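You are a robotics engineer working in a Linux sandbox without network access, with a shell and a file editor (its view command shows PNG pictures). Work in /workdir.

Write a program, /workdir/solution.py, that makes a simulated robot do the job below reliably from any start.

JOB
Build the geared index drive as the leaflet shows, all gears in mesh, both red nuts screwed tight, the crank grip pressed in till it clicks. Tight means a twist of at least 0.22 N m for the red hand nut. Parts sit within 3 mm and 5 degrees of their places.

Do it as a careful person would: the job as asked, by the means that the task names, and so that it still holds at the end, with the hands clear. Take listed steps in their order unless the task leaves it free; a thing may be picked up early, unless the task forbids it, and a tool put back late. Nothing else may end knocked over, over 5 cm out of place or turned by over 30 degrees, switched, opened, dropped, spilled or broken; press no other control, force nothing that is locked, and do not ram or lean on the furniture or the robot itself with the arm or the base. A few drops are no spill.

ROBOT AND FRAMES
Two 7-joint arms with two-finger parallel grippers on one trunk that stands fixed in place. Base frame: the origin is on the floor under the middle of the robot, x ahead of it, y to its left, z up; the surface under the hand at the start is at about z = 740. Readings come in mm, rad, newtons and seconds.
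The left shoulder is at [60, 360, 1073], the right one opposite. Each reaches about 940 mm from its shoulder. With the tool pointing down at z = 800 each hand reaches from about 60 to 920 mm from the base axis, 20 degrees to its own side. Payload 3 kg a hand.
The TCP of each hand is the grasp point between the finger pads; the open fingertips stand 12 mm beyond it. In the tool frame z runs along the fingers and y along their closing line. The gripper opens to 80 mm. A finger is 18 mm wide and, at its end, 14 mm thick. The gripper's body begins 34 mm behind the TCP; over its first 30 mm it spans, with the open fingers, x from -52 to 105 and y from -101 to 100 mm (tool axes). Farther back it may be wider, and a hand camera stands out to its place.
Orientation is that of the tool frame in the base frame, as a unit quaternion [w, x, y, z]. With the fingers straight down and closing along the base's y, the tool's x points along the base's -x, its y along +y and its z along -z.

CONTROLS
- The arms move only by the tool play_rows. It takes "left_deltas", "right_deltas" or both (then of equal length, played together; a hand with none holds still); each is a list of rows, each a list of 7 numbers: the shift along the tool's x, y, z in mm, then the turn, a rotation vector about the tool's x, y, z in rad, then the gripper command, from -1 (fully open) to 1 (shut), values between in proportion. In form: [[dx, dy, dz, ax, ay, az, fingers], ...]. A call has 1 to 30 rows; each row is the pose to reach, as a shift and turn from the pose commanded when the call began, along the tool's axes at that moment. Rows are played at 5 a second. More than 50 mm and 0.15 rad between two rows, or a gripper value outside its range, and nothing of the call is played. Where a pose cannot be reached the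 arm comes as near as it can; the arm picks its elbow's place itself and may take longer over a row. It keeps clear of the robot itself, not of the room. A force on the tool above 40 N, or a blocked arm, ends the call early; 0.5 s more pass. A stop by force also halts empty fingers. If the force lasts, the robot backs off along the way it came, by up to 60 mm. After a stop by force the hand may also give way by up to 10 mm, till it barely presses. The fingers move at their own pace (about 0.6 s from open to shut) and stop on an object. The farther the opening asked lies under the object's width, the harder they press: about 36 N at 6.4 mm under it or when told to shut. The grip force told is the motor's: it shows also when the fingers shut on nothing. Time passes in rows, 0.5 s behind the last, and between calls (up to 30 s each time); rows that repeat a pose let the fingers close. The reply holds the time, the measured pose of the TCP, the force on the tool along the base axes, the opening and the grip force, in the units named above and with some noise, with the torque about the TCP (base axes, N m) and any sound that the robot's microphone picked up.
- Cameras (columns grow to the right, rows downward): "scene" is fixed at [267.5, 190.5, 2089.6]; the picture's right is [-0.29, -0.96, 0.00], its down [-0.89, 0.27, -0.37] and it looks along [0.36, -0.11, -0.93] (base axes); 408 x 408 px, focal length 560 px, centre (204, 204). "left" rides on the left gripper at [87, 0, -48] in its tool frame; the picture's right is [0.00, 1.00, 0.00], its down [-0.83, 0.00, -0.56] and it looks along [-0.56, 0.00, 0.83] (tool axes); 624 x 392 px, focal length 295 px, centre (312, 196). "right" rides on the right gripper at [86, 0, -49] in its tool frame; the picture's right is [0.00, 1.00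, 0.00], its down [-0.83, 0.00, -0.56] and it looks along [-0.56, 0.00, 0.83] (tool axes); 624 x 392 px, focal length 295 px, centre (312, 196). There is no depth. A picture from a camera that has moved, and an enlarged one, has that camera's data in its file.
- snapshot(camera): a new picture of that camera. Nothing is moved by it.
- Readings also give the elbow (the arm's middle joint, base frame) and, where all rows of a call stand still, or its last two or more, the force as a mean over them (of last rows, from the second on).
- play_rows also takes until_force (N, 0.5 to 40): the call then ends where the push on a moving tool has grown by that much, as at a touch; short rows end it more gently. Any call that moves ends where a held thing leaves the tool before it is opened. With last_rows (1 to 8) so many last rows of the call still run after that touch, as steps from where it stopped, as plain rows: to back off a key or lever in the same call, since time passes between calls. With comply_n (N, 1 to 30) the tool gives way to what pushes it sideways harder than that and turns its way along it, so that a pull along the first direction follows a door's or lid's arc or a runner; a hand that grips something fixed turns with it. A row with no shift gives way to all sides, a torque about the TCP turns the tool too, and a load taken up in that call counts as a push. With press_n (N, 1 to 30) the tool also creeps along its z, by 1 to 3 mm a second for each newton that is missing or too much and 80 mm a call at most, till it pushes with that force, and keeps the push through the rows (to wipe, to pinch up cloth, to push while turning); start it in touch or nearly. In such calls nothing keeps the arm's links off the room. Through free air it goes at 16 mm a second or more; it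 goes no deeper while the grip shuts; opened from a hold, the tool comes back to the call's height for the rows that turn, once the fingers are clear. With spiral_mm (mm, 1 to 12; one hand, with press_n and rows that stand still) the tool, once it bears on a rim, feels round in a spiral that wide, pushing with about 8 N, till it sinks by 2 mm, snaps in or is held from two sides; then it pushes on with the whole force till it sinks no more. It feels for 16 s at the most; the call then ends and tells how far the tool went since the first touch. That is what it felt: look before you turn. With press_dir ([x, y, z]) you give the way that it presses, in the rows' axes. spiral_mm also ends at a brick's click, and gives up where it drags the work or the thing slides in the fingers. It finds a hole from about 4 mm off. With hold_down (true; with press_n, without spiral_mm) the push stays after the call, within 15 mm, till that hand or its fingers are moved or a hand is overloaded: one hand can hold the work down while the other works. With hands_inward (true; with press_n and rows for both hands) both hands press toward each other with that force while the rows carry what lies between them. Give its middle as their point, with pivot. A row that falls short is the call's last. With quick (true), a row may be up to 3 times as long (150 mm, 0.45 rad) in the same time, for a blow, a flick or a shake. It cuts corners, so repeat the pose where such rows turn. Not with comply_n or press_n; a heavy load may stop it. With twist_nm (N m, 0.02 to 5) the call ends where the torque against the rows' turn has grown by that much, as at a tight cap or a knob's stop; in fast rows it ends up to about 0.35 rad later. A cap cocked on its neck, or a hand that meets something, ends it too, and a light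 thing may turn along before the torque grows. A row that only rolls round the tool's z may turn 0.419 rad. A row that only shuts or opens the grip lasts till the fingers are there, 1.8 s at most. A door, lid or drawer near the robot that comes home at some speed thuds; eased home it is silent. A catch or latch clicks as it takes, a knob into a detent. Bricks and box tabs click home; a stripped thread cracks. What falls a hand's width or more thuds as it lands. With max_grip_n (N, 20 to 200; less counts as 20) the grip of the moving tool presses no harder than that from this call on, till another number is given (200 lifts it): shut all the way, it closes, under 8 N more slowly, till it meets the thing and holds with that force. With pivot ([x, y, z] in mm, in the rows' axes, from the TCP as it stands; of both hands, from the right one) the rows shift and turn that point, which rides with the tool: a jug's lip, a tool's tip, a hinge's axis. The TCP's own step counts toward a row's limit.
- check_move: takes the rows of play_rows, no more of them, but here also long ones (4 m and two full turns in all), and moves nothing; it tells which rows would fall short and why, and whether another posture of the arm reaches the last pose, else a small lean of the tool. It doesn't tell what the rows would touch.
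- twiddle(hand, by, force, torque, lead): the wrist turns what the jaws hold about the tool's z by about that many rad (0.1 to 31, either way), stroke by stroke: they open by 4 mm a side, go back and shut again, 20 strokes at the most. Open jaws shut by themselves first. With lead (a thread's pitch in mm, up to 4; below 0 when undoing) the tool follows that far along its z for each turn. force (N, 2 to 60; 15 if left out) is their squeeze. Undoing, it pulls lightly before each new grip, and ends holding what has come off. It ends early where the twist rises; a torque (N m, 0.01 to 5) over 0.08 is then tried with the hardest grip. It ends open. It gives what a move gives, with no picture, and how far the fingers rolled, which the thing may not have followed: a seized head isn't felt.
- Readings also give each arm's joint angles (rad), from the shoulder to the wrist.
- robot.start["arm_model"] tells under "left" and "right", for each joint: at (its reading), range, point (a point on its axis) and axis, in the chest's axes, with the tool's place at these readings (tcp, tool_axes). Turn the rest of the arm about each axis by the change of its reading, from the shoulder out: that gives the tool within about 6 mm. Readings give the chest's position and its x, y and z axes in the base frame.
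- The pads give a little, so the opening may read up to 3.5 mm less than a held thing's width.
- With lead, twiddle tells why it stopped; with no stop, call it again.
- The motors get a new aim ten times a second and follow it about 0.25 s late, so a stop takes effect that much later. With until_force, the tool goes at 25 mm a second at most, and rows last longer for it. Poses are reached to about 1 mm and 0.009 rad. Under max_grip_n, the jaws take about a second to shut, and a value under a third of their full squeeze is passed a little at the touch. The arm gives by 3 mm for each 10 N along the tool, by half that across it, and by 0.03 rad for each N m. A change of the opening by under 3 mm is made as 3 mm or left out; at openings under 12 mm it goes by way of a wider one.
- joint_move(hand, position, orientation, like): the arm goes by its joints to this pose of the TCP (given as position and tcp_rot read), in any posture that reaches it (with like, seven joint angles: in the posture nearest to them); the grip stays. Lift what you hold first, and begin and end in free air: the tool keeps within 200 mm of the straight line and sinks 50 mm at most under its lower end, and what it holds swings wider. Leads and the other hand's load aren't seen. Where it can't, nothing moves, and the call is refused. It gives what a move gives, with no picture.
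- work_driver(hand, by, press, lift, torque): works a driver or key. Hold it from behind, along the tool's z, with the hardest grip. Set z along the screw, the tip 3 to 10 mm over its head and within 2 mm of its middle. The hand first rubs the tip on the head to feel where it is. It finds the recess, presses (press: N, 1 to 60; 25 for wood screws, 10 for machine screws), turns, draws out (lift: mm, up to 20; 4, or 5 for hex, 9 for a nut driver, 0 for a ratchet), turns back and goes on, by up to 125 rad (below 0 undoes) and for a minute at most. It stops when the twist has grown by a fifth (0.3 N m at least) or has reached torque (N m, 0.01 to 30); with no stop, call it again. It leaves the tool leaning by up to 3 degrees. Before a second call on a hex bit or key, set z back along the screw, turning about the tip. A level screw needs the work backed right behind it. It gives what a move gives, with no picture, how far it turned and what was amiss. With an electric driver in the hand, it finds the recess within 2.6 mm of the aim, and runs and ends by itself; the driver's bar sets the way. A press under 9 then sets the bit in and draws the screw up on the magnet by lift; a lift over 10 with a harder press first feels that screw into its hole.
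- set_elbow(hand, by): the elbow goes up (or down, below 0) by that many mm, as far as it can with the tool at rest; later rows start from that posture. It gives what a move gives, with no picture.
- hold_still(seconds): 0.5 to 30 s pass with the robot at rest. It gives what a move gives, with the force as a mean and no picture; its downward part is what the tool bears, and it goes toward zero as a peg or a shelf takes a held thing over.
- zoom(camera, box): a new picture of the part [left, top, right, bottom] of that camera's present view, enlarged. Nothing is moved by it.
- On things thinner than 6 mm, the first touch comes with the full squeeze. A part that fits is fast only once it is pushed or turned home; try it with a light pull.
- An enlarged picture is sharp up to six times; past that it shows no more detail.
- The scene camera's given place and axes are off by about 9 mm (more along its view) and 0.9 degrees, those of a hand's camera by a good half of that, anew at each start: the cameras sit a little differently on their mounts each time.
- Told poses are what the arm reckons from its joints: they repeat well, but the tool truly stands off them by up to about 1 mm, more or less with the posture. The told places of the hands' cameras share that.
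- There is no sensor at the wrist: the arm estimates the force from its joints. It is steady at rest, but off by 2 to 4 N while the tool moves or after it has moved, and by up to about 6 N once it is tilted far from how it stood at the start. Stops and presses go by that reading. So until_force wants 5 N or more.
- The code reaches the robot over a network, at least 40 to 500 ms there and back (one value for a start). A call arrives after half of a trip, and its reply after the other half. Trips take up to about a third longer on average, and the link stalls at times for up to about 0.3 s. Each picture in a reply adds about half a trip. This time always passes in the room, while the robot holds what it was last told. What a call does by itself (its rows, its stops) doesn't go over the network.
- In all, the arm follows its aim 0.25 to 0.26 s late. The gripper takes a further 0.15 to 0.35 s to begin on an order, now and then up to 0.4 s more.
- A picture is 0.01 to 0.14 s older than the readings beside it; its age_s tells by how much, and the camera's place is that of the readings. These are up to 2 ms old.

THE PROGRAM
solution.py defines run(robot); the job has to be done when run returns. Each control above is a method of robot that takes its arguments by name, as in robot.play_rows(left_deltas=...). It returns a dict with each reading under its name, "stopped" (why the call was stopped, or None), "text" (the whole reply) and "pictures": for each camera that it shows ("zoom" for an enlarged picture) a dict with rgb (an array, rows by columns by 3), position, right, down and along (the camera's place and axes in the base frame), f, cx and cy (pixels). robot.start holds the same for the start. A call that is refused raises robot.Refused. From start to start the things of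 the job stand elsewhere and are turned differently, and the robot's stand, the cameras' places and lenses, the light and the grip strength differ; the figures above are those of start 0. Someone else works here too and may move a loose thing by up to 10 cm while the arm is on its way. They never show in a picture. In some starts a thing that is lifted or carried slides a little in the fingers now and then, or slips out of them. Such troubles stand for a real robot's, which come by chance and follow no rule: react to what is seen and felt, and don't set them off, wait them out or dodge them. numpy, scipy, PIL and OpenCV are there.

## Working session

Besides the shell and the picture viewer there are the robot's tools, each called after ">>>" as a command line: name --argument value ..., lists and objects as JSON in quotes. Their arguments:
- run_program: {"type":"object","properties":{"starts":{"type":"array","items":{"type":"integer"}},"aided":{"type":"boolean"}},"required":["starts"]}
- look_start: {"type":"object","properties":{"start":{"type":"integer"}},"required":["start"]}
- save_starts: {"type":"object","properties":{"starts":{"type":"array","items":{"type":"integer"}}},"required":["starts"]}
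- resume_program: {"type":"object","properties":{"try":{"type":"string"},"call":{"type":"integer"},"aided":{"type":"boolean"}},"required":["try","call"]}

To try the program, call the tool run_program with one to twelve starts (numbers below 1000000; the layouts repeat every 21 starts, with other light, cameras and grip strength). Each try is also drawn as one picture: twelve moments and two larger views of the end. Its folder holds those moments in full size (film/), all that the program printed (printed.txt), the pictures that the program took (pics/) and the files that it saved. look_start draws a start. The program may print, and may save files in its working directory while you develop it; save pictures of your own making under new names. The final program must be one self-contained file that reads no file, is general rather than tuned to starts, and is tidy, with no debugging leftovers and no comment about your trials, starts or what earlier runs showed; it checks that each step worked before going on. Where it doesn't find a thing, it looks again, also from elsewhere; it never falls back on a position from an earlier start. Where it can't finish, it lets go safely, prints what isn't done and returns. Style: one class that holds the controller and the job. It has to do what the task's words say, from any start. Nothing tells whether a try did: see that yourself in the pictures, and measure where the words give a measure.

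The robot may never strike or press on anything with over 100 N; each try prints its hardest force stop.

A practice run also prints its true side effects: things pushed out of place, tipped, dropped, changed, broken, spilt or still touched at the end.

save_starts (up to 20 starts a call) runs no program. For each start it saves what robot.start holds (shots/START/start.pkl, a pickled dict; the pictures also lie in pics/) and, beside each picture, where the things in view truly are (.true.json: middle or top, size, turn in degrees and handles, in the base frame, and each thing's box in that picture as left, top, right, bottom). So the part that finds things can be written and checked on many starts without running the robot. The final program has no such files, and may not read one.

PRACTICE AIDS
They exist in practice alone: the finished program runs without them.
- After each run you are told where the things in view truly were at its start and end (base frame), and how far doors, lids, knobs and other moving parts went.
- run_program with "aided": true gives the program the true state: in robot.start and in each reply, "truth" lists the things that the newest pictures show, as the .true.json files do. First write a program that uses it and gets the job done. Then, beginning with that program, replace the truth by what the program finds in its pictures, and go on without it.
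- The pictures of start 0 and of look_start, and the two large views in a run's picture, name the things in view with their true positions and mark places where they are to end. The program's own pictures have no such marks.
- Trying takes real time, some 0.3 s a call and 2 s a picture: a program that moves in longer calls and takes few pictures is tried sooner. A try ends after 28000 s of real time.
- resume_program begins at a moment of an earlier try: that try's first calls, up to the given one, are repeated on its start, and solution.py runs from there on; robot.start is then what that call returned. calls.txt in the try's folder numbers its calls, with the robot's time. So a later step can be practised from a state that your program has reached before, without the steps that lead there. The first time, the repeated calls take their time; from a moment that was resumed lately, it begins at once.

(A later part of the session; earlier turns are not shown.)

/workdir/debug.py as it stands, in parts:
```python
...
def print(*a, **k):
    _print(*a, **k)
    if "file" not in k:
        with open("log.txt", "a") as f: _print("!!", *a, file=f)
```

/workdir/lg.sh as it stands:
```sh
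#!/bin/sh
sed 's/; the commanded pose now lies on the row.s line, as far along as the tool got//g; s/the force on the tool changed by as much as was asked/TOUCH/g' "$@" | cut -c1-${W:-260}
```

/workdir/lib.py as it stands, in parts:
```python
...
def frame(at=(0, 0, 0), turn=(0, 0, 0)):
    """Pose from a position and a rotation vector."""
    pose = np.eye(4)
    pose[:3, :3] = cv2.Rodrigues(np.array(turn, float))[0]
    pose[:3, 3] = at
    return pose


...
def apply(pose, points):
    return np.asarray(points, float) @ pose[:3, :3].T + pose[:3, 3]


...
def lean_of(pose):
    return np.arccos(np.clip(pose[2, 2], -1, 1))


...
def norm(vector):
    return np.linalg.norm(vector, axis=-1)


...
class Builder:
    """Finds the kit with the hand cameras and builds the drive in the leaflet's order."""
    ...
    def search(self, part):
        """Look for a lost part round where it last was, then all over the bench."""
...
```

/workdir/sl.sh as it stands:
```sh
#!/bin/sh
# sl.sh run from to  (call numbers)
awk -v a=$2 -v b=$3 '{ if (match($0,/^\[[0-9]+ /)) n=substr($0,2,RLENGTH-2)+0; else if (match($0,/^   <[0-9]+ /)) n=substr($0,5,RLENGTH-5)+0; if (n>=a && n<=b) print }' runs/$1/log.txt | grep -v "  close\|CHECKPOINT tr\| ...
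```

```bash
cd /workdir && ./sl.sh 020_start71 715 790 | head -50; awk '$1>=728 && $1<=748' runs/020_start71/trace.txt | cut -c1-210
```

```text
   <715 play_rows> None ['hardest press of base, trunk or arm so far: 31 N']
!! Trouble: the grasp of the nut failed
   <716 play_rows> None ['hardest press of base, trunk or arm so far: 31 N']
   <717 play_rows> None ['hardest press of base, trunk or arm so far: 31 N']
   <718 hold_still> None ['hardest press of base, trunk or arm so far: 31 N']
   <720 play_rows> None ['hardest press of base, trunk or arm so far: 31 N']
   <721 hold_still> None ['hardest press of base, trunk or arm so far: 31 N']
   <723 play_rows> None ['hardest press of base, trunk or arm so far: 31 N']
   <724 hold_still> None ['hardest press of base, trunk or arm so far: 31 N']
[725 1872s] o078 tumbled nut 0.65 <820.3 -181.5 740.4 yaw -23.6 lean 0.6> spot [ 820.23 -181.28  749.77] known False
[726 1872s]  FOUND nut [ 820. -182.  750.] <820.2 -181.6 740.3 yaw -23.6 lean 0.0> truth [([750.0, 115.0, 784.0], 0), ([820.0, -181.0, 749.0], 0), ([749.0, 181.0, 824.0], 0)]
[726 1872s]  direct nut 3.77 right 0 <820.2 -181.6 756.3 yaw 156.4 lean 180.0>
   <727 play_rows> None ['hardest press of base, trunk or arm so far: 31 N']
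   <728 hold_still> None ['hardest press of base, trunk or arm so far: 31 N']
[729 1894s] o079 relocate nut 0.88 <820.9 -182.1 740.1 yaw -23.2 lean 0.0>
   <730 play_rows> None ['hardest press of base, trunk or arm so far: 31 N']
   <731 play_rows> None ['hardest press of base, trunk or arm so far: 31 N']
   <732 play_rows> None ['hardest press of base, trunk or arm so far: 31 N']
   <733 play_rows> None ['hardest press of base, trunk or arm so far: 31 N']
   <734 play_rows> None ['hardest press of base, trunk or arm so far: 31 N']
[734 1902s]  gripped 2.59 30.40 30.70 [0.4, 1.1, -0.2]
   <735 play_rows> None ['hardest press of base, trunk or arm so far: 31 N']
   <736 play_rows> None ['hardest press of base, trunk or arm so far: 31 N']
[736 1907s]  INJECTED nut <777.8 -99.6 841.0 yaw 10.0 lean 0.4>
   <737 hold_still> None ['hardest press of base, trunk or arm so far: 31 N']
   <738 play_rows> None ['hardest press of base, trunk or arm so far: 31 N']
!! Trouble: the nut slipped out of the fingers
   <739 play_rows> None ['hardest press of base, trunk or arm so far: 31 N']
   <740 play_rows> None ['hardest press of base, trunk or arm so far: 31 N']
   <741 play_rows> None ['hardest press of base, trunk or arm so far: 31 N']
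   <742 hold_still> None ['hardest press of base, trunk or arm so far: 31 N']
   <744 play_rows> None ['hardest press of base, trunk or arm so far: 31 N']
   <745 hold_still> None ['hardest press of base, trunk or arm so far: 31 N']
   <747 play_rows> None ['hardest press of base, trunk or arm so far: 31 N']
   <748 hold_still> None ['hardest press of base, trunk or arm so far: 31 N']
   <750 play_rows> None ['hardest press of base, trunk or arm so far: 31 N']
   <751 hold_still> None ['hardest press of base, trunk or arm so far: 31 N']
   <753 play_rows> None ['hardest press of base, trunk or arm so far: 31 N']
   <754 hold_still> None ['hardest press of base, trunk or arm so far: 31 N']
   <756 play_rows> None ['hardest press of base, trunk or arm so far: 31 N']
   <757 play_rows> None ['hardest press of base, trunk or arm so far: 31 N']
   <758 hold_still> None ['hardest press of base, trunk or arm so far: 31 N']
   <760 play_rows> None ['hardest press of base, trunk or arm so far: 31 N']
   <761 hold_still> None ['hardest press of base, trunk or arm so far: 31 N']
   <763 play_rows> None ['hardest press of base, trunk or arm so far: 31 N']
   <764 hold_still> None ['hardest press of base, trunk or arm so far: 31 N']
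   <766 play_rows> None ['hardest press of base, trunk or arm so far: 31 N']
   <767 hold_still> None ['hardest press of base, trunk or arm so far: 31 N']
   <769 play_rows> None ['right hand out of reach, approached as far as the arm can: row 10 (row 10: joint 1 at its end (1 is at the shoulder); short by 6.0 mm and 0.087 rad)', 'hardest press of base,
!! Trouble: the right hand didn't get there (None)
728 hold_still right 1894.1 [820.1, -181.3, 789.4] F [1.3, 1.1, -0.6] M [0.11, -0.07, -0.09] w 47.0 0.2 q [2.859, -1.574, -1.799, 0.878, -1.424, 1.398, 0.995]  {'seconds': 0.6} 
730 play_rows right 1896.0 [820.6, -182.2, 781.1] F [1.7, 1.0, -0.1] M [0.28, -0.08, -0.03] w 47.0 0.1 q [2.854, -1.585, -1.806, 0.883, -1.431, 1.377, 0.997] (1, [-1.06, -0.36, 8.28, -0.0, -0.01, -0.01, -0.18])
731 play_rows right 1897.5 [821.7, -182.7, 766.3] F [1.3, 1.5, 0.7] M [0.27, -0.03, 0.09] w 47.0 0.0 q [2.859, -1.705, -1.621, 0.85, -1.637, 1.44, 0.984] (3, [-0.18, 0.18, 14.99, -0.0, 0.0, 0.0, -0.18]) {'until
732 play_rows right 1898.8 [820.4, -182.5, 758.7] F [0.6, 0.9, 0.1] M [0.11, -0.27, -0.02] w 47.0 0.0 q [2.859, -1.712, -1.628, 0.848, -1.639, 1.431, 0.986] (2, [1.02, 0.23, 7.19, -0.0, 0.0, 0.0, -0.18]) {'unti
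733 play_rows right 1900.1 [820.0, -181.7, 756.3] F [0.3, 1.2, -0.2] M [0.29, -0.36, -0.05] w 47.0 0.0 q [2.861, -1.716, -1.63, 0.846, -1.639, 1.428, 0.986] (2, [0.0, -0.01, 2.59, 0.0, 0.0, 0.0, -0.18]) {'until
734 play_rows right 1902.3 [820.1, -181.9, 756.4] F [0.4, 1.1, -0.2] M [0.29, -0.37, -0.05] w 30.4 30.7 q [2.861, -1.716, -1.63, 0.846, -1.639, 1.428, 0.986] (1, [0.0, 0.0, 0.0, 0.0, 0.0, 0.0, 1.0]) {} 
735 play_rows right 1904.0 [820.5, -182.0, 777.5] F [0.4, 1.8, -1.6] M [0.03, -0.02, -0.1] w 30.4 30.1 q [2.847, -1.656, -1.679, 0.878, -1.567, 1.429, 0.998] (4, [-0.03, 0.1, -22.0, 0.0, 0.0, 0.0, 1.0]) {} 
736 play_rows right 1907.2 [777.0, -99.8, 857.3] F [1.5, 1.2, -0.5] M [0.11, -0.12, -0.19] w 44.4 0.0 q [2.84, -1.47, -1.742, 1.108, -1.405, 1.459, 0.618] (9, [72.86, 58.22, -79.71, -0.0, 0.0, -0.58, -0.11]) {}
737 hold_still right 1909.0 [776.5, -99.3, 857.8] F [1.6, 1.4, -0.2] M [0.11, -0.07, -0.21] w 44.4 0.0 q [2.838, -1.468, -1.742, 1.11, -1.403, 1.461, 0.621]  {'seconds': 1} 
738 play_rows right 1910.6 [776.5, -99.3, 857.8] F [1.6, 1.4, -0.2] M [0.11, -0.07, -0.21] w 0.0 23.8 q [2.838, -1.468, -1.742, 1.11, -1.403, 1.461, 0.621] (1, [0.0, 0.0, 0.0, 0.0, 0.0, 0.0, 1.0]) {} 
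739 play_rows right 1912.5 [776.4, -99.3, 890.5] F [0.5, 0.4, -0.6] M [0.35, -0.21, -0.22] w 0.0 23.8 q [2.836, -1.428, -1.719, 1.108, -1.377, 1.499, 0.618] (5, [-0.13, 0.05, -32.47, 0.0, 0.0, 0.0, 1.0]) {} 
740 play_rows right 1916.8 [492.3, -531.4, 1004.1] F [0.6, 0.6, -0.4] M [0.26, -0.05, 0.11] w 0.0 24.0 q [1.257, -1.391, -1.281, 2.321, -1.243, 1.656, 0.471] (17, [353.42, -377.01, -114.49, 0.0, 0.0, 0.17, 1.0]
741 play_rows left 1921.2 [540.4, 67.6, 972.5] F [0.2, 0.9, -0.2] M [0.02, 0.28, 0.21] w 79.6 0.1 q [-0.099, 0.202, 0.661, 2.131, -0.161, 0.857, 0.658] (15, [-48.44, -462.0, 30.13, -0.0, -0.0, 0.01, -1.0]) {} 
742 hold_still right 1922.7 [492.4, -531.0, 1004.2] F [0.1, 1.0, -0.3] M [0.13, -0.39, -0.09] w 0.0 24.2 q [1.257, -1.389, -1.281, 2.321, -1.243, 1.655, 0.473]  {'seconds': 0.6} 
744 play_rows left 1926.3 [781.8, 127.9, 974.4] F [-1.2, -0.9, 0.8] M [0.17, -0.14, 0.21] w 79.6 0.1 q [0.033, 0.829, 0.447, 1.141, -0.349, 1.239, 0.463] (10, [-240.68, 60.2, -1.47, -0.0, -0.0, -0.0, -1.0]) {} 
745 hold_still right 1927.8 [492.3, -531.2, 1004.2] F [-0.1, 0.8, -0.5] M [0.18, -0.17, -0.08] w 0.0 24.0 q [1.257, -1.389, -1.281, 2.321, -1.243, 1.655, 0.473]  {'seconds': 0.6} 
747 play_rows left 1931.3 [791.1, 347.9, 972.5] F [-2.9, 0.1, -0.3] M [0.02, -0.18, 0.2] w 79.6 0.1 q [-0.293, 0.717, 0.435, 1.333, -0.305, 1.157, 0.166] (10, [-9.58, 220.1, 2.27, 0.0, 0.01, -0.0, -1.0]) {} 
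748 hold_still right 1932.8 [492.4, -531.3, 1004.0] F [0.2, 0.6, -0.5] M [0.27, -0.21, -0.05] w 0.0 24.3 q [1.257, -1.389, -1.283, 2.321, -1.243, 1.655, 0.473]  {'seconds': 0.6} 
```

```bash
cd /workdir && ./sl.sh 020_start71 494 680 | grep -v "FOUND\|tumbled" | head -60; ./sl.sh 020_start73 345 372
```

```text
[494 1058s]  ferry nut 25.70 23.70 left 38 <594.4 -51.1 760.5 yaw 19.8 lean 126.8>
   <495 play_rows> None ['hardest press of base, trunk or arm so far: 31 N']
   <496 play_rows> None ['hardest press of base, trunk or arm so far: 31 N']
   <497 hold_still> None ['hardest press of base, trunk or arm so far: 31 N']
[498 1092s] o057 relocate nut 0.84 <615.3 -43.3 755.4 yaw -69.6 lean 89.4>
   <499 play_rows> None ['hardest press of base, trunk or arm so far: 31 N']
   <500 play_rows> None ['hardest press of base, trunk or arm so far: 31 N']
   <501 play_rows> None ['hardest press of base, trunk or arm so far: 31 N']
   <502 play_rows> None ['hardest press of base, trunk or arm so far: 31 N']
   <503 play_rows> None ['hardest press of base, trunk or arm so far: 31 N']
[503 1100s]  gripped 3.43 34.50 31.10 [2.1, -1.2, -0.4]
   <504 play_rows> None ['hardest press of base, trunk or arm so far: 31 N']
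[504 1102s]  rest <576.8 6.8 739.9 yaw 60.1 lean 6.0>
   <505 play_rows> None ['hardest press of base, trunk or arm so far: 31 N']
   <506 play_rows> None ['hardest press of base, trunk or arm so far: 31 N']
   <507 hold_still> None ['hardest press of base, trunk or arm so far: 31 N']
[509 1111s] o058 hold nut 0.67 <574.0 8.2 762.6 yaw 79.5 lean 6.2> moved [ 1.99 -0.27 -2.22] [-11.8    0.12 -15.52] width 34.50
   <510 play_rows> None ['hardest press of base, trunk or arm so far: 31 N']
   <511 play_rows> stopped in row 6 (left hand): TOUCH ['hardest press of base, trunk or arm so far: 31 N']
   <512 play_rows> None ['hardest press of base, trunk or arm so far: 31 N']
   <513 play_rows> None ['hardest press of base, trunk or arm so far: 31 N']
   <514 play_rows> None ['hardest press of base, trunk or arm so far: 31 N']
   <515 hold_still> None ['hardest press of base, trunk or arm so far: 31 N']
   <517 play_rows> None ['hardest press of base, trunk or arm so far: 31 N']
   <518 hold_still> None ['hardest press of base, trunk or arm so far: 31 N']
   <520 play_rows> None ['hardest press of base, trunk or arm so far: 31 N']
   <521 hold_still> None ['hardest press of base, trunk or arm so far: 31 N']
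[523 1142s]  ferry nut 110.76 48.87 right -126 <578.7 9.6 760.8 yaw -81.3 lean 126.9>
   <524 play_rows> None ['hardest press of base, trunk or arm so far: 31 N']
   <525 play_rows> None ['hardest press of base, trunk or arm so far: 31 N']
   <526 hold_still> None ['hardest press of base, trunk or arm so far: 31 N']
[527 1180s] o060 relocate nut 0.75 <579.5 6.0 764.3 yaw -20.4 lean 179.8>
   <528 play_rows> None ['hardest press of base, trunk or arm so far: 31 N']
   <529 play_rows> None ['hardest press of base, trunk or arm so far: 31 N']
   <530 play_rows> None ['hardest press of base, trunk or arm so far: 31 N']
   <531 play_rows> None ['hardest press of base, trunk or arm so far: 31 N']
   <532 play_rows> None ['hardest press of base, trunk or arm so far: 31 N']
[532 1188s]  gripped 2.45 30.20 31.00 [3.2, -2.4, -1.6]
   <533 play_rows> None ['hardest press of base, trunk or arm so far: 31 N']
[533 1190s]  rest <576.8 6.8 758.4 yaw -92.0 lean 94.0>
   <534 play_rows> None ['hardest press of base, trunk or arm so far: 31 N']
   <535 hold_still> None ['hardest press of base, trunk or arm so far: 31 N']
[537 1208s] o061 hold nut 0.61 <576.0 5.7 781.9 yaw -94.6 lean 98.9> moved [-0.35 -0.45 -1.19] [0.24 4.98 0.12] width 30.20
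!! Trouble: the nut has shifted in the fingers
   <538 play_rows> None ['hardest press of base, trunk or arm so far: 31 N']
[538 1215s]  rest <576.8 6.8 760.6 yaw -96.7 lean 102.0>
   <539 play_rows> None ['hardest press of base, trunk or arm so far: 31 N']
   <540 hold_still> None ['hardest press of base, trunk or arm so far: 31 N']
[542 1230s] o062 hold nut 0.62 <576.4 6.7 782.2 yaw -96.8 lean 101.9> moved [ 0.03 -0.01 -0.  ] [ 0.04 -0.03  0.05] width 30.20
   <543 play_rows> None ['hardest press of base, trunk or arm so far: 31 N']
   <544 play_rows> None ['hardest press of base, trunk or arm so far: 31 N']
   <545 play_rows> None ['hardest press of base, trunk or arm so far: 31 N']
   <546 play_rows> None ['hardest press of base, trunk or arm so far: 31 N']
   <547 play_rows> None ['hardest press of base, trunk or arm so far: 31 N']
   <548 play_rows> None ['hardest press of base, trunk or arm so far: 31 N']
   <549 hold_still> None ['hardest press of base, trunk or arm so far: 31 N']
   <551 play_rows> None ['hardest press of base, trunk or arm so far: 31 N']
   <552 hold_still> None ['hardest press of base, trunk or arm so far: 31 N']
   <554 play_rows> None ['hardest press of base, trunk or arm so far: 31 N']
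   <555 hold_still> None ['hardest press of base, trunk or arm so far: 31 N']
[345 807s] o034 relocate crank gear 0.80 <873.9 226.2 740.7 yaw 25.6 lean 0.0>
[350 814s]  gripped 2.14 23.70 33.00 [-1.3, 0.9, 1.3]
[355 822s] o035 base 0.83 0.83 <729.5 70.7 758.3 yaw -90.1 lean 0.0>
[355 822s] o036 fitted middle gear 0.91 <749.0 115.6 766.5 yaw 164.6 lean 0.0> local <-44.9 19.4 8.3 yaw -105.3 lean 0.0>
[359 826s] o037 hold crank gear 0.71 <687.9 151.5 817.0 yaw 37.0 lean 0.8> moved [-1.08  0.07  2.55] [ -4.1    0.52 -21.17] width 23.40
[363 836s]  lined up [ 0.11 -0.69 38.83] [-0.17  0.04 -0.03] short 0
[365 842s]  lowered [ 0.41 -0.09  0.13] [-1.6, 0.7, 3.1] [-0.21, 0.05, 0.07]
[369 846s] o038 fitted crank gear 0.83 <687.1 152.2 766.8 yaw 75.8 lean 0.0> local <-81.4 -42.5 8.5 yaw 165.9 lean 0.0>
[369 846s]  CHECKPOINT ck05 real 2449s
[369 846s]  ferry pinion 2.03 2.03 right 0 <640.4 -263.6 754.5 yaw -177.4 lean 180.0>
```

```bash
cd /workdir && grep -l "hardest press" runs/0[12]*/log.txt; for f in $(grep -l "hardest press" runs/0[12]*/log.txt); do echo $f; grep -m1 "hardest press" $f | cut -c1-200;  grep "hardest press" $f | tail -1 | cut -c1-200; done; python3 - <<'EOF'
import re,glob,numpy as np
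for f in sorted(glob.glob('runs/0[12][0-9]_start*/trace.txt')):
    if not ('017' in f or '019' in f or '020' in f): continue
    q={'left':[],'right':[]}
    for l in open(f):
        m=re.search(r' q \[([^]]*)\]',l); q[l.split()[2]].append([float(x) for x in m.group(1).split(',')])
    print(f[5:16],*[f"{h[0]} q1 {np.min(v,0)[0]:.2f}..{np.max(v,0)[0]:.2f} q2 {np.min(v,0)[1]:.2f}..{np.max(v,0)[1]:.2f} q3 {np.min(v,0)[2]:.2f}..{np.max(v,0)[2]:.2f} q5 {np.min(v,0)[4]:.2f}..{np.max(v,0)[4]:.2f} q6 {np.min(v,0)[5]:.2f}..{np.max(v,0)[5]:.2f} |" for h,v in q.items()])
EOF
```

```text
runs/020_start71/log.txt
runs/020_start71/log.txt
   <439 play_rows> None ['the left forearm leant on something, up to 31 N', 'hardest press of base, trunk or arm so far: 31 N']
   <850 play_rows> None ['hardest press of base, trunk or arm so far: 31 N']
017_start21 l q1 -0.50..0.90 q2 -0.12..1.31 q3 -0.30..0.76 q5 -0.82..0.23 q6 -0.01..1.51 | r q1 -0.02..0.65 q2 -0.11..1.12 q3 -0.24..0.50 q5 -0.83..0.24 q6 0.34..1.26 |
017_start22 l q1 -0.27..0.72 q2 -0.38..1.30 q3 -0.43..0.50 q5 -0.85..0.18 q6 0.17..1.21 | r q1 0.03..0.65 q2 -0.11..1.10 q3 -0.16..0.50 q5 -0.84..0.15 q6 0.31..1.27 |
017_start23 l q1 -0.38..0.68 q2 -0.12..1.33 q3 -0.28..0.68 q5 -0.83..0.26 q6 -0.47..1.53 | r q1 -0.01..0.65 q2 -0.11..1.19 q3 -0.30..0.49 q5 -0.82..0.26 q6 0.45..1.25 |
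017_start24 l q1 -0.27..0.67 q2 -0.12..1.32 q3 -0.27..0.48 q5 -0.84..0.29 q6 0.19..1.21 | r q1 -0.07..0.64 q2 -0.12..1.40 q3 -0.24..0.52 q5 -0.85..0.16 q6 0.39..1.27 |
017_start25 l q1 -0.46..0.69 q2 -0.12..1.35 q3 -0.35..0.69 q5 -0.84..0.39 q6 0.23..1.51 | r q1 -0.14..0.62 q2 -0.11..1.22 q3 -0.25..0.52 q5 -0.84..0.23 q6 0.09..1.25 |
017_start26 l q1 -0.68..0.64 q2 -0.14..1.32 q3 -0.21..0.92 q5 -0.87..0.22 q6 0.25..1.22 | r q1 -0.01..0.78 q2 -0.12..1.25 q3 -0.30..0.49 q5 -0.82..0.25 q6 0.07..1.25 |
017_start27 l q1 -0.24..0.74 q2 -0.11..1.30 q3 -0.41..0.49 q5 -0.86..0.28 q6 0.28..1.21 | r q1 0.01..0.64 q2 -0.12..1.43 q3 -0.27..0.52 q5 -0.84..0.15 q6 0.45..1.25 |
017_start28 l q1 -0.43..0.72 q2 -0.11..1.41 q3 -0.47..0.69 q5 -0.87..0.21 q6 0.14..1.53 | r q1 -0.01..0.70 q2 -0.11..1.29 q3 -0.26..0.50 q5 -0.82..0.24 q6 -0.04..1.25 |
017_start29 l q1 -0.34..0.71 q2 -0.12..1.49 q3 -0.44..0.69 q5 -1.02..0.19 q6 -0.19..1.65 | r q1 -0.01..0.69 q2 -0.12..1.25 q3 -0.37..0.50 q5 -0.83..0.28 q6 0.46..1.28 |
017_start30 l q1 -0.42..0.65 q2 -0.12..1.31 q3 -0.39..0.71 q5 -0.86..0.23 q6 0.25..1.53 | r q1 -0.01..0.74 q2 -0.12..1.31 q3 -0.43..0.50 q5 -0.83..0.28 q6 -0.02..1.55 |
019_start22 l q1 -0.30..0.67 q2 -0.38..1.31 q3 -0.37..0.52 q5 -0.86..0.18 q6 0.16..1.21 | r q1 0.04..0.81 q2 -0.14..1.11 q3 -0.71..0.51 q5 -0.84..0.40 q6 -0.17..1.23 |
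019_start24 l q1 -0.49..0.77 q2 -0.12..1.33 q3 -0.51..0.69 q5 -0.85..0.30 q6 0.20..1.49 | r q1 -0.16..0.60 q2 -0.11..1.45 q3 -0.22..0.55 q5 -0.87..0.20 q6 0.39..1.62 |
019_start26 l q1 -0.33..0.63 q2 -0.11..1.32 q3 -0.24..0.69 q5 -0.88..0.26 q6 0.26..1.49 | r q1 -0.03..0.67 q2 -0.11..1.26 q3 -0.24..0.49 q5 -0.82..0.25 q6 0.09..1.25 |
019_start27 l q1 -0.21..0.72 q2 -0.12..1.36 q3 -0.40..0.50 q5 -0.86..0.29 q6 0.08..1.21 | r q1 -0.10..0.74 q2 -0.12..1.42 q3 -0.06..0.52 q5 -0.99..0.13 q6 0.45..1.27 |
020_start63 l q1 -0.40..1.22 q2 -0.27..1.21 q3 -0.93..0.44 q5 -0.81..0.46 q6 0.16..1.66 | r q1 -0.14..2.75 q2 -0.97..1.26 q3 -2.20..0.49 q5 -0.85..2.00 q6 -0.09..1.63 |
020_start64 l q1 -0.51..1.91 q2 -0.17..1.32 q3 -1.90..0.73 q5 -1.27..1.25 q6 -0.33..1.68 | r q1 -0.25..1.00 q2 -0.20..1.30 q3 -0.58..0.50 q5 -1.37..1.50 q6 -0.21..1.46 |
020_start65 l q1 -0.66..0.60 q2 -0.17..1.17 q3 -0.21..0.68 q5 -0.86..0.17 q6 0.08..1.79 | r q1 -0.14..0.64 q2 -0.18..0.97 q3 -0.43..0.50 q5 -0.83..0.15 q6 0.46..1.25 |
020_start66 l q1 -0.65..0.68 q2 -0.17..1.38 q3 -0.29..0.90 q5 -1.95..0.45 q6 -0.14..1.69 | r q1 -0.86..0.85 q2 -0.20..1.41 q3 -0.26..0.63 q5 -1.05..0.20 q6 -0.27..1.87 |
020_start67 l q1 -0.50..0.60 q2 -0.17..0.95 q3 -0.32..0.45 q5 -0.82..0.23 q6 0.32..1.23 | r q1 -0.20..0.62 q2 -0.17..0.96 q3 -0.38..0.50 q5 -0.82..0.21 q6 0.47..1.24 |
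020_start68 l q1 -0.55..0.62 q2 -0.17..1.33 q3 -0.28..0.85 q5 -0.88..0.21 q6 0.24..1.54 | r q1 -0.24..0.66 q2 -0.19..1.27 q3 -0.47..0.50 q5 -0.82..0.27 q6 0.10..1.25 |
020_start69 l q1 -0.39..0.72 q2 -0.20..1.15 q3 -0.58..0.55 q5 -0.83..0.21 q6 0.21..1.21 | r q1 -2.27..0.67 q2 -0.25..0.96 q3 -0.35..1.94 q5 -0.81..0.23 q6 0.46..1.24 |
020_start70 l q1 -2.51..1.48 q2 -1.33..1.38 q3 -1.22..2.25 q5 -1.32..1.33 q6 -0.39..1.62 | r q1 -0.28..2.75 q2 -1.20..1.29 q3 -2.20..0.48 q5 -1.71..0.68 q6 -0.39..1.49 |
020_start71 l q1 -1.12..1.07 q2 -0.22..1.41 q3 -0.70..1.03 q5 -2.02..0.20 q6 -0.34..1.67 | r q1 -0.14..2.86 q2 -1.73..1.17 q3 -2.20..0.51 q5 -2.30..0.46 q6 -0.05..1.68 |
020_start72 l q1 -0.38..0.58 q2 -0.17..1.33 q3 -0.29..0.50 q5 -0.83..0.39 q6 0.32..1.34 | r q1 -0.15..2.74 q2 -1.00..0.96 q3 -2.18..0.50 q5 -0.92..0.60 q6 0.46..1.35 |
020_start73 l q1 -0.82..1.10 q2 -0.32..1.35 q3 -1.03..1.07 q5 -1.18..0.53 q6 -0.45..1.36 | r q1 -0.23..1.52 q2 -0.45..1.29 q3 -1.94..0.49 q5 -1.16..2.27 q6 -0.45..1.79 |
020_start84 l q1 -0.47..0.57 q2 -0.17..1.13 q3 -0.28..0.50 q5 -0.83..1.03 q6 0.31..1.74 | r q1 -0.14..0.64 q2 -0.19..0.96 q3 -0.41..0.50 q5 -0.81..0.14 q6 0.46..1.24 |
```

```bash
cd /workdir && awk '$1>=430 && $1<=441' runs/020_start71/trace.txt | cut -c1-230; W=160 ./sl.sh 020_start71 425 441; python3 - <<'EOF'
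import re,glob,numpy as np
for s,h in ((63,'right'),(69,'right'),(72,'right'),(70,'left'),(70,'right'),(71,'right'),(64,'left'),(73,'right')):
    prev=None;n=0
    for l in open(f'runs/020_start{s}/trace.txt'):
        if l.split()[2]!=h: continue
        q=np.array([float(x) for x in re.search(r' q \[([^]]*)\]',l).group(1).split(',')])
        if prev is not None and abs(q[2]-prev[2])>0.9 and n<3:
            print(s,re.sub(r'F \[.*q','q',pl)[:130].strip()); print(s,re.sub(r'F \[.*q','q',l)[:180].strip()); n+=1; print()
        prev=q;pl=l
EOF
```

```text
430 play_rows left 926.9 [750.7, -50.5, 804.9] F [-1.6, -1.1, 0.4] M [0.2, -0.12, 0.29] w 28.1 0.2 q [0.248, 1.213, 0.478, 0.948, -0.311, 0.951, -0.99] (1, [0.0, 0.0, 0.0, 0.0, 0.0, 0.0, 0.3]) {} 
431 play_rows left 929.4 [750.6, -49.9, 875.2] F [-0.3, 1.3, 1.9] M [-0.02, 0.01, 0.23] w 28.1 0.1 q [0.227, 1.089, 0.497, 0.998, -0.29, 1.028, -0.977] (8, [-14.69, 0.08, -68.53, -0.0, 0.0, -0.0, 0.3]) {} 
432 hold_still right 930.9 [487.6, -528.7, 1003.8] F [0.4, -0.3, -0.9] M [0.26, -0.16, -0.04] w 39.4 0.1 q [0.3, -0.222, -0.668, 2.452, -0.183, 0.871, -0.232]  {'seconds': 0.6} 
434 play_rows left 937.3 [907.7, 163.8, 806.7] F [-0.5, -2.2, 0.1] M [0.14, -0.09, 0.48] w 24.0 0.1 q [-0.007, 1.295, 0.354, 0.967, -0.915, 0.288, -2.506] (19, [223.44, 157.43, 21.44, -0.42, 0.67, 1.71, 0.4]) {} 
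435 hold_still right 938.8 [487.6, -528.7, 1003.8] F [1.4, 0.0, -1.3] M [0.16, 0.06, -0.02] w 39.4 0.1 q [0.3, -0.222, -0.668, 2.452, -0.183, 0.871, -0.232]  {'seconds': 0.6} 
437 play_rows left 941.2 [906.7, 164.9, 774.0] F [1.2, -0.2, 0.8] M [-0.11, 0.1, 0.35] w 24.0 0.0 q [0.01, 1.382, 0.344, 0.887, -0.909, 0.272, -2.519] (3, [-21.9, -0.82, 24.43, 0.0, -0.0, -0.0, 0.4]) {} 
438 play_rows left 943.5 [908.5, 165.8, 768.8] F [-0.2, -0.6, 0.7] M [-0.03, 0.15, 0.29] w 24.0 0.0 q [0.017, 1.414, 0.342, 0.845, -0.904, 0.271, -2.527] (7, [-7.71, -0.01, 9.19, 0.0, 0.0, -0.0, 0.4]) {'until_force': 6} 
439 play_rows left 950.0 [818.7, 404.3, 766.8] F [4.5, -2.1, 10.0] M [0.39, 0.23, 0.34] w 24.0 0.0 q [0.108, 1.049, -0.367, 1.491, -1.122, -0.178, -1.724] (28, [-92.72, -223.97, -79.58, 0.23, 0.0, -0.26, 0.4]) {'press_n': 10, 'pre
440 play_rows left 952.4 [817.5, 403.5, 851.5] F [-0.5, -2.0, 0.8] M [0.04, 0.32, 0.38] w 24.0 0.0 q [-0.084, 0.808, -0.091, 1.644, -1.114, -0.012, -1.941] (7, [58.29, 0.0, -68.57, -0.0, 0.0, 0.0, 0.4]) {} 
441 hold_still right 953.9 [487.5, -528.7, 1003.8] F [1.2, -0.6, -1.9] M [0.36, 0.02, -0.25] w 39.4 0.1 q [0.3, -0.222, -0.667, 2.452, -0.182, 0.871, -0.232]  {'seconds': 0.6} 
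[426 915s]  lined up [-0.05 -0.55 74.61] [0.16 0.04 0.02] short 0
   <429 play_rows> stopped in row 6 (left hand): TOUCH []
[429 925s]  lowered [-0.15 -0.45  1.91] [0.7, 0.4, 2.6] [0.09, 0.11, 0.26]
[433 931s] o048 fitted pillar 0.93 <751.5 -49.1 758.7 yaw -90.2 lean 0.0> local <118.1 20.5 0.7 yaw -0.0 lean 0.0>
[433 931s]  CHECKPOINT ck09 real 2204s
[433 931s]  slide left <907.2 164.4 767.1 yaw -8.1 lean 140.0> to <836.0 320.2 740.1 yaw -78.1 lean 0.0>
[436 939s] o049 relocate bridge 0.87 <895.6 80.5 739.8 yaw -98.0 lean 0.0>
   <438 play_rows> None ['the left forearm leant on something, up to 26 N']
   <439 play_rows> None ['the left forearm leant on something, up to 31 N', 'hardest press of base, trunk or arm so far: 31 N']
[439 950s]  slid <818.7 404.3 766.8 yaw 12.0 lean 139.6> [4.5, -2.1, 10.0]
   <440 play_rows> None ['hardest press of base, trunk or arm so far: 31 N']
   <441 hold_still> None ['hardest press of base, trunk or arm so far: 31 N']
63 544 hold_still right 1216.7 [490.7, -530.3, 1003.1] q [0.497, -0.248, -0.864, 2.438, -0.243, 0.881, -0.195]  {'seconds': 0.6}
63 548 play_rows right 1255.6 [533.3, -30.4, 787.0] q [0.572, 0.613, 0.197, 2.073, 1.672, -0.086, -1.761] (17, [-43.65, 498.74, 217.04, -0.17, -0.43, -0.76, 0.32]) {}

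63 694 hold_still right 1565.0 [490.9, -530.7, 1002.4] q [0.843, -0.429, -1.189, 2.421, -0.494, 0.951, -0.01]  {'seconds': 0.6}
63 697 play_rows right 1571.5 [780.8, -210.3, 973.2] q [2.747, -0.925, -2.196, 1.271, -0.738, 1.3, 0.538] (14, [-291.29, 319.21, 28.99, -0.0, 0.0, 0.0, -1.0]) {}

72 675 hold_still right 1886.0 [491.0, -530.0, 1003.6] q [0.93, -0.527, -1.253, 2.405, -0.6, 1.012, 0.073]  {'seconds': 0.6}
72 678 play_rows right 1892.0 [779.6, -209.3, 973.7] q [2.738, -0.93, -2.18, 1.274, -0.75, 1.306, 0.546] (14, [-289.33, 318.69, 29.02, -0.0, -0.0, 0.0, -1.0]) {}

70 601 play_rows left 1549.0 [750.1, 183.1, 837.8] q [0.651, 0.869, -0.51, 1.487, 0.487, 0.915, -0.531] (2, [0.52, -0.16, 7.69, 0.0,
70 602 twiddle left 1616.5 [749.2, 181.5, 835.0] que': 0.35, 'lead': 1.25}

70 728 play_rows left 2055.6 [489.8, 530.7, 1002.1] q [-1.26, -0.253, 0.871, 2.443, 0.26, 0.878, -0.574] (9, [49.26, 169.95, -29.28,
70 739 play_rows left 2109.9 [539.6, 71.3, 971.6] q [-1.426, -0.442, 1.904, 2.119, 0.518, 0.941, 0.185] (15, [-49.69, -458.59, 32.52, -0.01, 0.01, -0.0, -1.0]) {}

70 700 hold_still right 1970.9 [489.8, -530.1, 1003.3] q [0.888, -0.487, -1.222, 2.416, -0.56, 0.986, 0.042]  {'seconds': 0.6}
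70 703 play_rows right 1978.7 [780.7, -208.9, 974.0] q [2.752, -0.925, -2.201, 1.264, -0.728, 1.304, 0.534] (14, [-291.04, 320.56, 28.33, -0.0, -0.0, 0.0, -1.0]) {}

71 561 hold_still right 1270.9 [489.1, -530.3, 1000.9] q [0.88, -0.473, -1.222, 2.421, -0.539, 0.972, 0.033]  {'seconds': 0.6}
71 564 play_rows right 1278.4 [780.5, -210.6, 971.0] q [2.744, -0.925, -2.197, 1.278, -0.742, 1.293, 0.538] (14, [-290.28, 319.32, 30.41, 0.01, -0.0, -0.01, -1.0]) {}

73 718 play_rows right 1753.5 [576.6, 12.8, 805.1] q [1.025, 0.749, -0.251, 1.808, 2.154, -0.084, -2.147] (4, [-18.24, -7.85, -28.82,
73 719 play_rows right 1758.7 [490.4, -530.3, 1002.5] q [1.525, 0.45, -1.937, 2.417, 0.513, 0.965, -0.756] (18, [313.4, -355.08, -342.07, 0.01, 0.62, 0.83, -0.01]) {}

73 753 hold_still right 1842.2 [490.8, -529.9, 1002.8] q [1.524, 0.454, -1.936, 2.417, 0.515, 0.967, -0.757]  {'seconds': 0.6}
73 757 play_rows right 1874.3 [569.7, 16.7, 790.8] q [1.33, 0.878, -0.749, 1.82, 0.836, 0.789, -0.887] (18, [-79.61, 545.7, 212.27, 0.0, -0.01, -1.02, -0.18]) {}
```

```bash
cd /workdir && cat > t28.py <<'EOF'
from devtools import *
import re,glob
s0=pickle.load(open('shots/0/start.pkl','rb'))
def fk(h,q):
    m=s0['arm_model'][h]; T=np.eye(4); pts=[];axs=[]
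    for at,p,a,v in zip(m['at'],m['point'],m['axis'],q):
        pts.append(apply(T,p)); axs.append(T[:3,:3]@a)
        T=T@frame(p,np.array(a)*(v-at))@frame(-np.array(p))
    tool=np.eye(4); tool[:3,:3]=np.array(m['tool_axes']).T; tool[:3,3]=m['tcp']
    C=frame(s0['chest position'])
    return apply(C,pts),np.array(axs),C@T@tool
b=Builder(SimpleNamespace(start=s0)); print(b.arms)
pins=np.array([(750,182,830),(750,-48,830)])
def seg(p,a,c):
    t=np.clip((p-a)@(c-a)/((c-a)@(c-a)),0,1); return norm(p-a-t*(c-a)),t
rows=[]
for f in sorted(glob.glob('runs/0[12][0-9]_start*/trace.txt')):
    if not ('017' in f or '019' in f or '020' in f): continue
    for l in open(f):
        h=l.split()[2]; q=[float(x) for x in re.search(r' q \[([^]]*)\]',l).group(1).split(',')]
        pts,axs,tool=fk(h,q)
        if pts[4][2]<930 and 'play' in l:
            arm=b.arms[h]; c=tool[:3,3]-arm.along*tool[:3,2]
            E=pts[3]; W=pts[4]
            u=arm.shoulder+[0,0,0]-c; u-=tool[:3,2]*(u@tool[:3,2]); W2=c+arm.across*u/norm(u)
            d=min(seg(p,W,W-axs[4]*300) for p in pins)
            rows.append((d[0],f[5:16],l.split()[0],h,tool[:3,3].round(),round(np.degrees(np.pi-lean_of(tool))),'W',W.round(),'W2-W',(W2-W).round(),'fore',(-axs[4]).round(2),'j6',axs[5].round(2),round(d[1],2)))
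for r in sorted(rows,key=lambda r:r[0])[:14]: print(round(r[0]),*r[1:])
print('lowest W');
for r in sorted(rows,key=lambda r:r[7][2])[:40:4]: print(round(r[0]),*r[1:])
EOF
python3 t28.py
```

```text
{'left': namespace(shoulder=array([  59.8,  359.9, 1072.9]), span=np.float64(719.3105425168033), along=np.float64(206.98065), across=np.float64(87.98943417011789), roll=[-3.64774, 2.07694]), 'right': namespace(shoulder=array([  59.8, -360.1, 1072.9]), span=np.float64(719.3584155470819), along=np.float64(207.04652), across=np.float64(88.06241284390069), roll=[-3.64774, 2.07694])}
52 017_start29 336 left [910. 165. 770.] 41 W [728. 240. 880.] W2-W [-15. -34.  -9.] fore [ 0.76 -0.25 -0.6 ] j6 [0.54 0.76 0.37] 0.2
52 017_start29 335 left [906. 164. 774.] 40 W [727. 240. 886.] W2-W [-16. -34.  -9.] fore [ 0.75 -0.25 -0.61] j6 [0.55 0.75 0.36] 0.22
53 020_start71 438 left [909. 166. 768.] 40 W [729. 243. 879.] W2-W [-17. -35. -10.] fore [ 0.76 -0.26 -0.59] j6 [0.55 0.75 0.37] 0.2
54 020_start71 437 left [906. 165. 774.] 40 W [728. 243. 886.] W2-W [-17. -36. -10.] fore [ 0.75 -0.27 -0.6 ] j6 [0.56 0.74 0.37] 0.22
54 017_start28 333 left [887.  98. 767.] 32 W [721. 168. 902.] W2-W [-12. -23.  -5.] fore [ 0.76 -0.35 -0.55] j6 [0.55 0.79 0.27] 0.19
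55 020_start70 397 left [887.  96. 766.] 32 W [717. 160. 900.] W2-W [ -8. -16.  -3.] fore [ 0.76 -0.3  -0.57] j6 [0.5  0.84 0.22] 0.19
58 020_start70 396 left [886.  97. 773.] 32 W [717. 162. 907.] W2-W [ -8. -17.  -3.] fore [ 0.76 -0.3  -0.58] j6 [0.5  0.84 0.23] 0.21
59 017_start28 332 left [886.  98. 774.] 32 W [721. 169. 909.] W2-W [-12. -24.  -5.] fore [ 0.76 -0.35 -0.55] j6 [0.56 0.78 0.27] 0.2
65 020_start64 450 left [869. 128. 767.] 24 W [721. 184. 927.] W2-W [-12. -23.  -5.] fore [ 0.74 -0.36 -0.57] j6 [0.56 0.79 0.24] 0.26
66 019_start22 396 left [868. 127. 766.] 24 W [721. 183. 927.] W2-W [-12. -23.  -5.] fore [ 0.74 -0.36 -0.56] j6 [0.57 0.79 0.25] 0.25
68 017_start22 356 left [868. 126. 767.] 24 W [721. 182. 928.] W2-W [-12. -23.  -5.] fore [ 0.75 -0.36 -0.56] j6 [0.56 0.79 0.24] 0.26
69 017_start29 332 left [907. 165. 808.] 40 W [728. 242. 920.] W2-W [-17. -36.  -9.] fore [ 0.76 -0.26 -0.6 ] j6 [0.55 0.75 0.36] 0.29
70 020_start71 434 left [907. 164. 806.] 40 W [730. 243. 919.] W2-W [-18. -37. -10.] fore [ 0.76 -0.28 -0.59] j6 [0.57 0.73 0.38] 0.28
72 020_start68 448 left [869. 122. 767.] 24 W [722. 177. 928.] W2-W [-13. -24.  -6.] fore [ 0.75 -0.37 -0.55] j6 [0.58 0.77 0.26] 0.24
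lowest W
334 020_start73 707 right [ 794. -301.  756.] 46 W [ 603. -346.  865.] W2-W [-14.  30. -19.] fore [-0.47  0.38  0.8 ] j6 [-0.49  0.64 -0.6 ] 0.06
297 017_start23 489 left [573.  10. 760.] 38 W [446. 161. 869.] W2-W [-29. -37.   7.] fore [ 0.13 -0.14 -0.98] j6 [0.77 0.64 0.02] 0.25
52 017_start29 336 left [910. 165. 770.] 41 W [728. 240. 880.] W2-W [-15. -34.  -9.] fore [ 0.76 -0.25 -0.6 ] j6 [0.54 0.76 0.37] 0.2
54 020_start71 437 left [906. 165. 774.] 40 W [728. 243. 886.] W2-W [-17. -36. -10.] fore [ 0.75 -0.27 -0.6 ] j6 [0.56 0.74 0.37] 0.22
320 020_start70 470 left [573.  10. 765.] 34 W [417. 114. 889.] W2-W [-1. -1. -0.] fore [ 0.22 -0.03 -0.97] j6 [0.61 0.78 0.11] 0.43
228 020_start71 511 left [578.   8. 765.] 33 W [498. 172. 895.] W2-W [-61. -52.   4.] fore [ 0.26 -0.16 -0.95] j6 [0.93 0.29 0.21] 0.42
296 020_start64 561 left [579.  88. 769.] 36 W [399. 132. 897.] W2-W [11. 15.  9.] fore [ 0.39  0.22 -0.9 ] j6 [0.47 0.79 0.4 ] 0.69
316 020_start70 469 left [574.  11. 774.] 34 W [417. 114. 898.] W2-W [-1. -1. -0.] fore [ 0.24 -0.04 -0.97] j6 [0.61 0.78 0.12] 0.48
267 020_start64 883 right [676. 175. 818.] 47 W [510.  46. 900.] W2-W [ 4. -4.  2.] fore [-0.57 -0.26  0.78] j6 [-0.67  0.69 -0.26] 0.0
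259 020_start64 879 right [675. 170. 823.] 47 W [515.  34. 902.] W2-W [-0.  0. -0.] fore [-0.49 -0.32  0.81] j6 [-0.68  0.72 -0.13] 0.0
```

```bash
cd /workdir && grep -l leant runs/*/log.txt; grep -v "  close\|CHECKPOINT tr" runs/020_start67/log.txt | awk '/INJECTED/{n++} n>=2' | grep -v "spot [a-z ]*\[\]" | head -50 | cut -c1-200; ls runs/020_start67/o0*.jpg | tail -22
```

```text
runs/017_start29/log.txt
runs/020_start71/log.txt
[135 300s]  INJECTED white spacer <623.8 314.9 791.1 yaw 3.9 lean 0.0>
[137 303s]  
!! Trouble: the white spacer slipped out of the fingers
[147 322s]  spot blue spacer [((0.74), ([607., 430., 749.])), ((0.67), ([607., 430., 749.])), ((0.52), ([607., 430., 749.]))]
[147 322s]  spot crank gear [((0.8), ([847., 314., 740.])), ((0.7), ([847., 314., 740.])), ((0.69), ([846., 313., 740.]))]
[147 322s]  spot pillar [((0.74), ([664., 306., 749.])), ((0.74), ([664., 305., 749.])), ((0.63), ([663., 305., 749.]))]
[147 322s]  spot pillar [((0.78), ([668., 366., 749.])), ((0.75), ([668., 365., 749.])), ((0.64), ([668., 365., 749.]))]
[147 322s]  spot crank arm [((0.8), ([814., 429., 740.])), ((0.73), ([815., 429., 740.]))]
[147 322s]  spot crank grip [((0.6), ([673., 427., 750.])), ((0.56), ([673., 426., 750.])), ((0.55), ([673., 425., 750.]))]
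[147 322s] o011 tumbled white spacer 0.52 <618.6 330.1 752.0 yaw 106.1 lean 15.5> spot [616.92 330.77 753.1 ] known False
[147 322s] o012 tumbled white spacer 0.53 <618.6 330.1 752.0 yaw 105.4 lean 15.2> spot [630.95 338.74 744.96] known False
[148 322s]  MISSED white spacer truth [([750.0, 115.0, 762.0], 0), ([617.0, 329.0, 753.0], 0)]
[173 391s]  spot blue spacer [((0.65), ([607., 430., 749.])), ((0.6), ([606., 430., 749.]))]
[173 391s]  spot middle gear [((0.93), ([ 618., -166.,  740.])), ((0.78), ([ 619., -166.,  740.])), ((0.76), ([ 619., -164.,  740.]))]
[173 391s]  spot crank gear [((0.84), ([846., 314., 740.])), ((0.71), ([847., 313., 740.])), ((0.68), ([846., 314., 740.])), ((0.64), ([846., 315., 740.]))]
[173 391s]  spot pinion [((0.88), ([ 661., -315.,  740.])), ((0.62), ([ 661., -315.,  740.]))]
[173 391s]  spot index gear [((0.95), ([ 834., -330.,  740.])), ((0.95), ([ 834., -330.,  740.])), ((0.9), ([ 834., -331.,  740.]))]
[173 391s]  spot pillar [((0.75), ([663., 306., 749.])), ((0.68), ([664., 305., 749.])), ((0.52), ([663., 305., 749.]))]
[173 391s]  spot pillar [((0.68), ([668., 365., 749.]))]
[173 391s]  spot bridge [((0.77), ([865.,  26., 740.])), ((0.54), ([857., -41., 740.])), ((0.52), ([858., -41., 740.]))]
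[173 391s]  spot nut [((0.69), ([ 791., -118.,  740.])), ((0.59), ([ 791., -118.,  740.])), ((0.56), ([ 792., -119.,  740.]))]
[173 391s]  spot nut [((0.71), ([ 860., -142.,  740.])), ((0.61), ([ 861., -143.,  740.])), ((0.57), ([ 861., -142.,  740.])), ((0.56), ([ 861., -144.,  740.]))]
[173 391s]  spot crank arm [((0.79), ([814., 428., 740.])), ((0.7), ([814., 428., 740.])), ((0.63), ([814., 429., 740.]))]
[183 440s]  spot blue spacer [((0.72), ([607., 429., 749.])), ((0.71), ([607., 429., 749.]))]
[183 440s]  spot crank gear [((0.86), ([847., 314., 740.])), ((0.67), ([846., 313., 740.])), ((0.67), ([845., 314., 740.]))]
[183 440s]  spot pillar [((0.78), ([664., 306., 749.])), ((0.72), ([663., 305., 749.])), ((0.67), ([664., 305., 749.]))]
[183 440s]  spot pillar [((0.75), ([668., 365., 749.])), ((0.7), ([668., 366., 749.])), ((0.56), ([668., 365., 749.]))]
[183 440s]  spot crank arm [((0.76), ([815., 428., 740.])), ((0.74), ([814., 428., 740.]))]
[183 440s]  spot crank grip [((0.68), ([673., 426., 750.])), ((0.55), ([673., 425., 750.])), ((0.51), ([672., 426., 750.]))]
[183 440s] o013 tumbled white spacer 0.56 <617.8 330.3 749.4 yaw -10.0 lean 5.4> spot [616.63 330.24 753.1 ] known False
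[183 440s] o014 tumbled white spacer 0.57 <617.8 330.2 749.5 yaw 37.9 lean 5.7> spot [630.95 338.74 744.96] known False
[183 440s] o015 tumbled white spacer 0.30 <753.0 186.4 752.1 yaw 30.9 lean 46.2> spot [765.95 193.74 744.96] known False
[184 440s]  MISSED white spacer truth [([750.0, 115.0, 762.0], 0), ([617.0, 329.0, 753.0], 0)]
[194 492s]  spot pinion [((0.7), ([ 662., -315.,  740.]))]
[194 492s]  spot index gear [((0.97), ([ 835., -330.,  740.])), ((0.96), ([ 835., -331.,  740.]))]
[194 492s]  spot bridge [((0.55), ([859., -42., 740.]))]
[194 492s]  spot nut [((0.78), ([ 792., -119.,  740.])), ((0.75), ([ 792., -119.,  740.])), ((0.62), ([ 791., -118.,  740.]))]
[194 492s] o016 tumbled white spacer 0.83 <919.9 -126.6 749.3 yaw 127.4 lean 52.1> spot [ 925.95 -151.26  744.96] known False
[195 492s]  FOUND white spacer [ 923. -127.  752.] <919.9 -126.6 749.3 yaw 127.4 lean 52.1> truth [([750.0, 115.0, 762.0], 0), ([617.0, 329.0, 753.0], 0)]
[195 492s]  
!! Trouble: the white spacer can't be taken where it lies
[221 552s]  spot blue spacer [((0.7), ([607., 430., 749.])), ((0.64), ([606., 430., 749.]))]
[221 552s]  spot middle gear [((0.92), ([ 618., -166.,  740.])), ((0.79), ([ 618., -166.,  740.])), ((0.75), ([ 620., -165.,  740.]))]
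[221 552s]  spot crank gear [((0.84), ([847., 314., 740.])), ((0.72), ([846., 313., 740.])), ((0.7), ([847., 313., 740.])), ((0.63), ([846., 314., 740.]))]
[221 552s]  spot pinion [((0.91), ([ 661., -314.,  740.])), ((0.59), ([ 661., -315.,  740.]))]
[221 552s]  spot index gear [((0.96), ([ 834., -330.,  740.])), ((0.95), ([ 834., -330.,  740.])), ((0.89), ([ 835., -331.,  740.]))]
[221 552s]  spot pillar [((0.75), ([664., 306., 749.])), ((0.73), ([664., 305., 749.])), ((0.58), ([663., 305., 749.]))]
[221 552s]  spot pillar [((0.7), ([668., 365., 749.]))]
[221 552s]  spot bridge [((0.78), ([865.,  26., 740.])), ((0.54), ([857., -42., 740.])), ((0.52), ([858., -41., 740.]))]
[221 552s]  spot nut [((0.73), ([ 791., -117.,  740.])), ((0.61), ([ 791., -118.,  740.])), ((0.59), ([ 791., -119.,  740.])), ((0.53), ([ 792., -117.,  740.]))]
runs/020_start67/o001_relocate_white_spacer.jpg
runs/020_start67/o002_tumbled_white_spacer.jpg
runs/020_start67/o003_tumbled_white_spacer.jpg
runs/020_start67/o004_tumbled_white_spacer.jpg
runs/020_start67/o005_tumbled_white_spacer.jpg
runs/020_start67/o006_relocate_white_spacer.jpg
runs/020_start67/o007_base_base.jpg
runs/020_start67/o008_hold_white_spacer.jpg
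runs/020_start67/o009_fitted_white_spacer.jpg
runs/020_start67/o010_relocate_white_spacer.jpg
runs/020_start67/o011_tumbled_white_spacer.jpg
runs/020_start67/o012_tumbled_white_spacer.jpg
runs/020_start67/o013_tumbled_white_spacer.jpg
runs/020_start67/o014_tumbled_white_spacer.jpg
runs/020_start67/o015_tumbled_white_spacer.jpg
runs/020_start67/o016_tumbled_white_spacer.jpg
```

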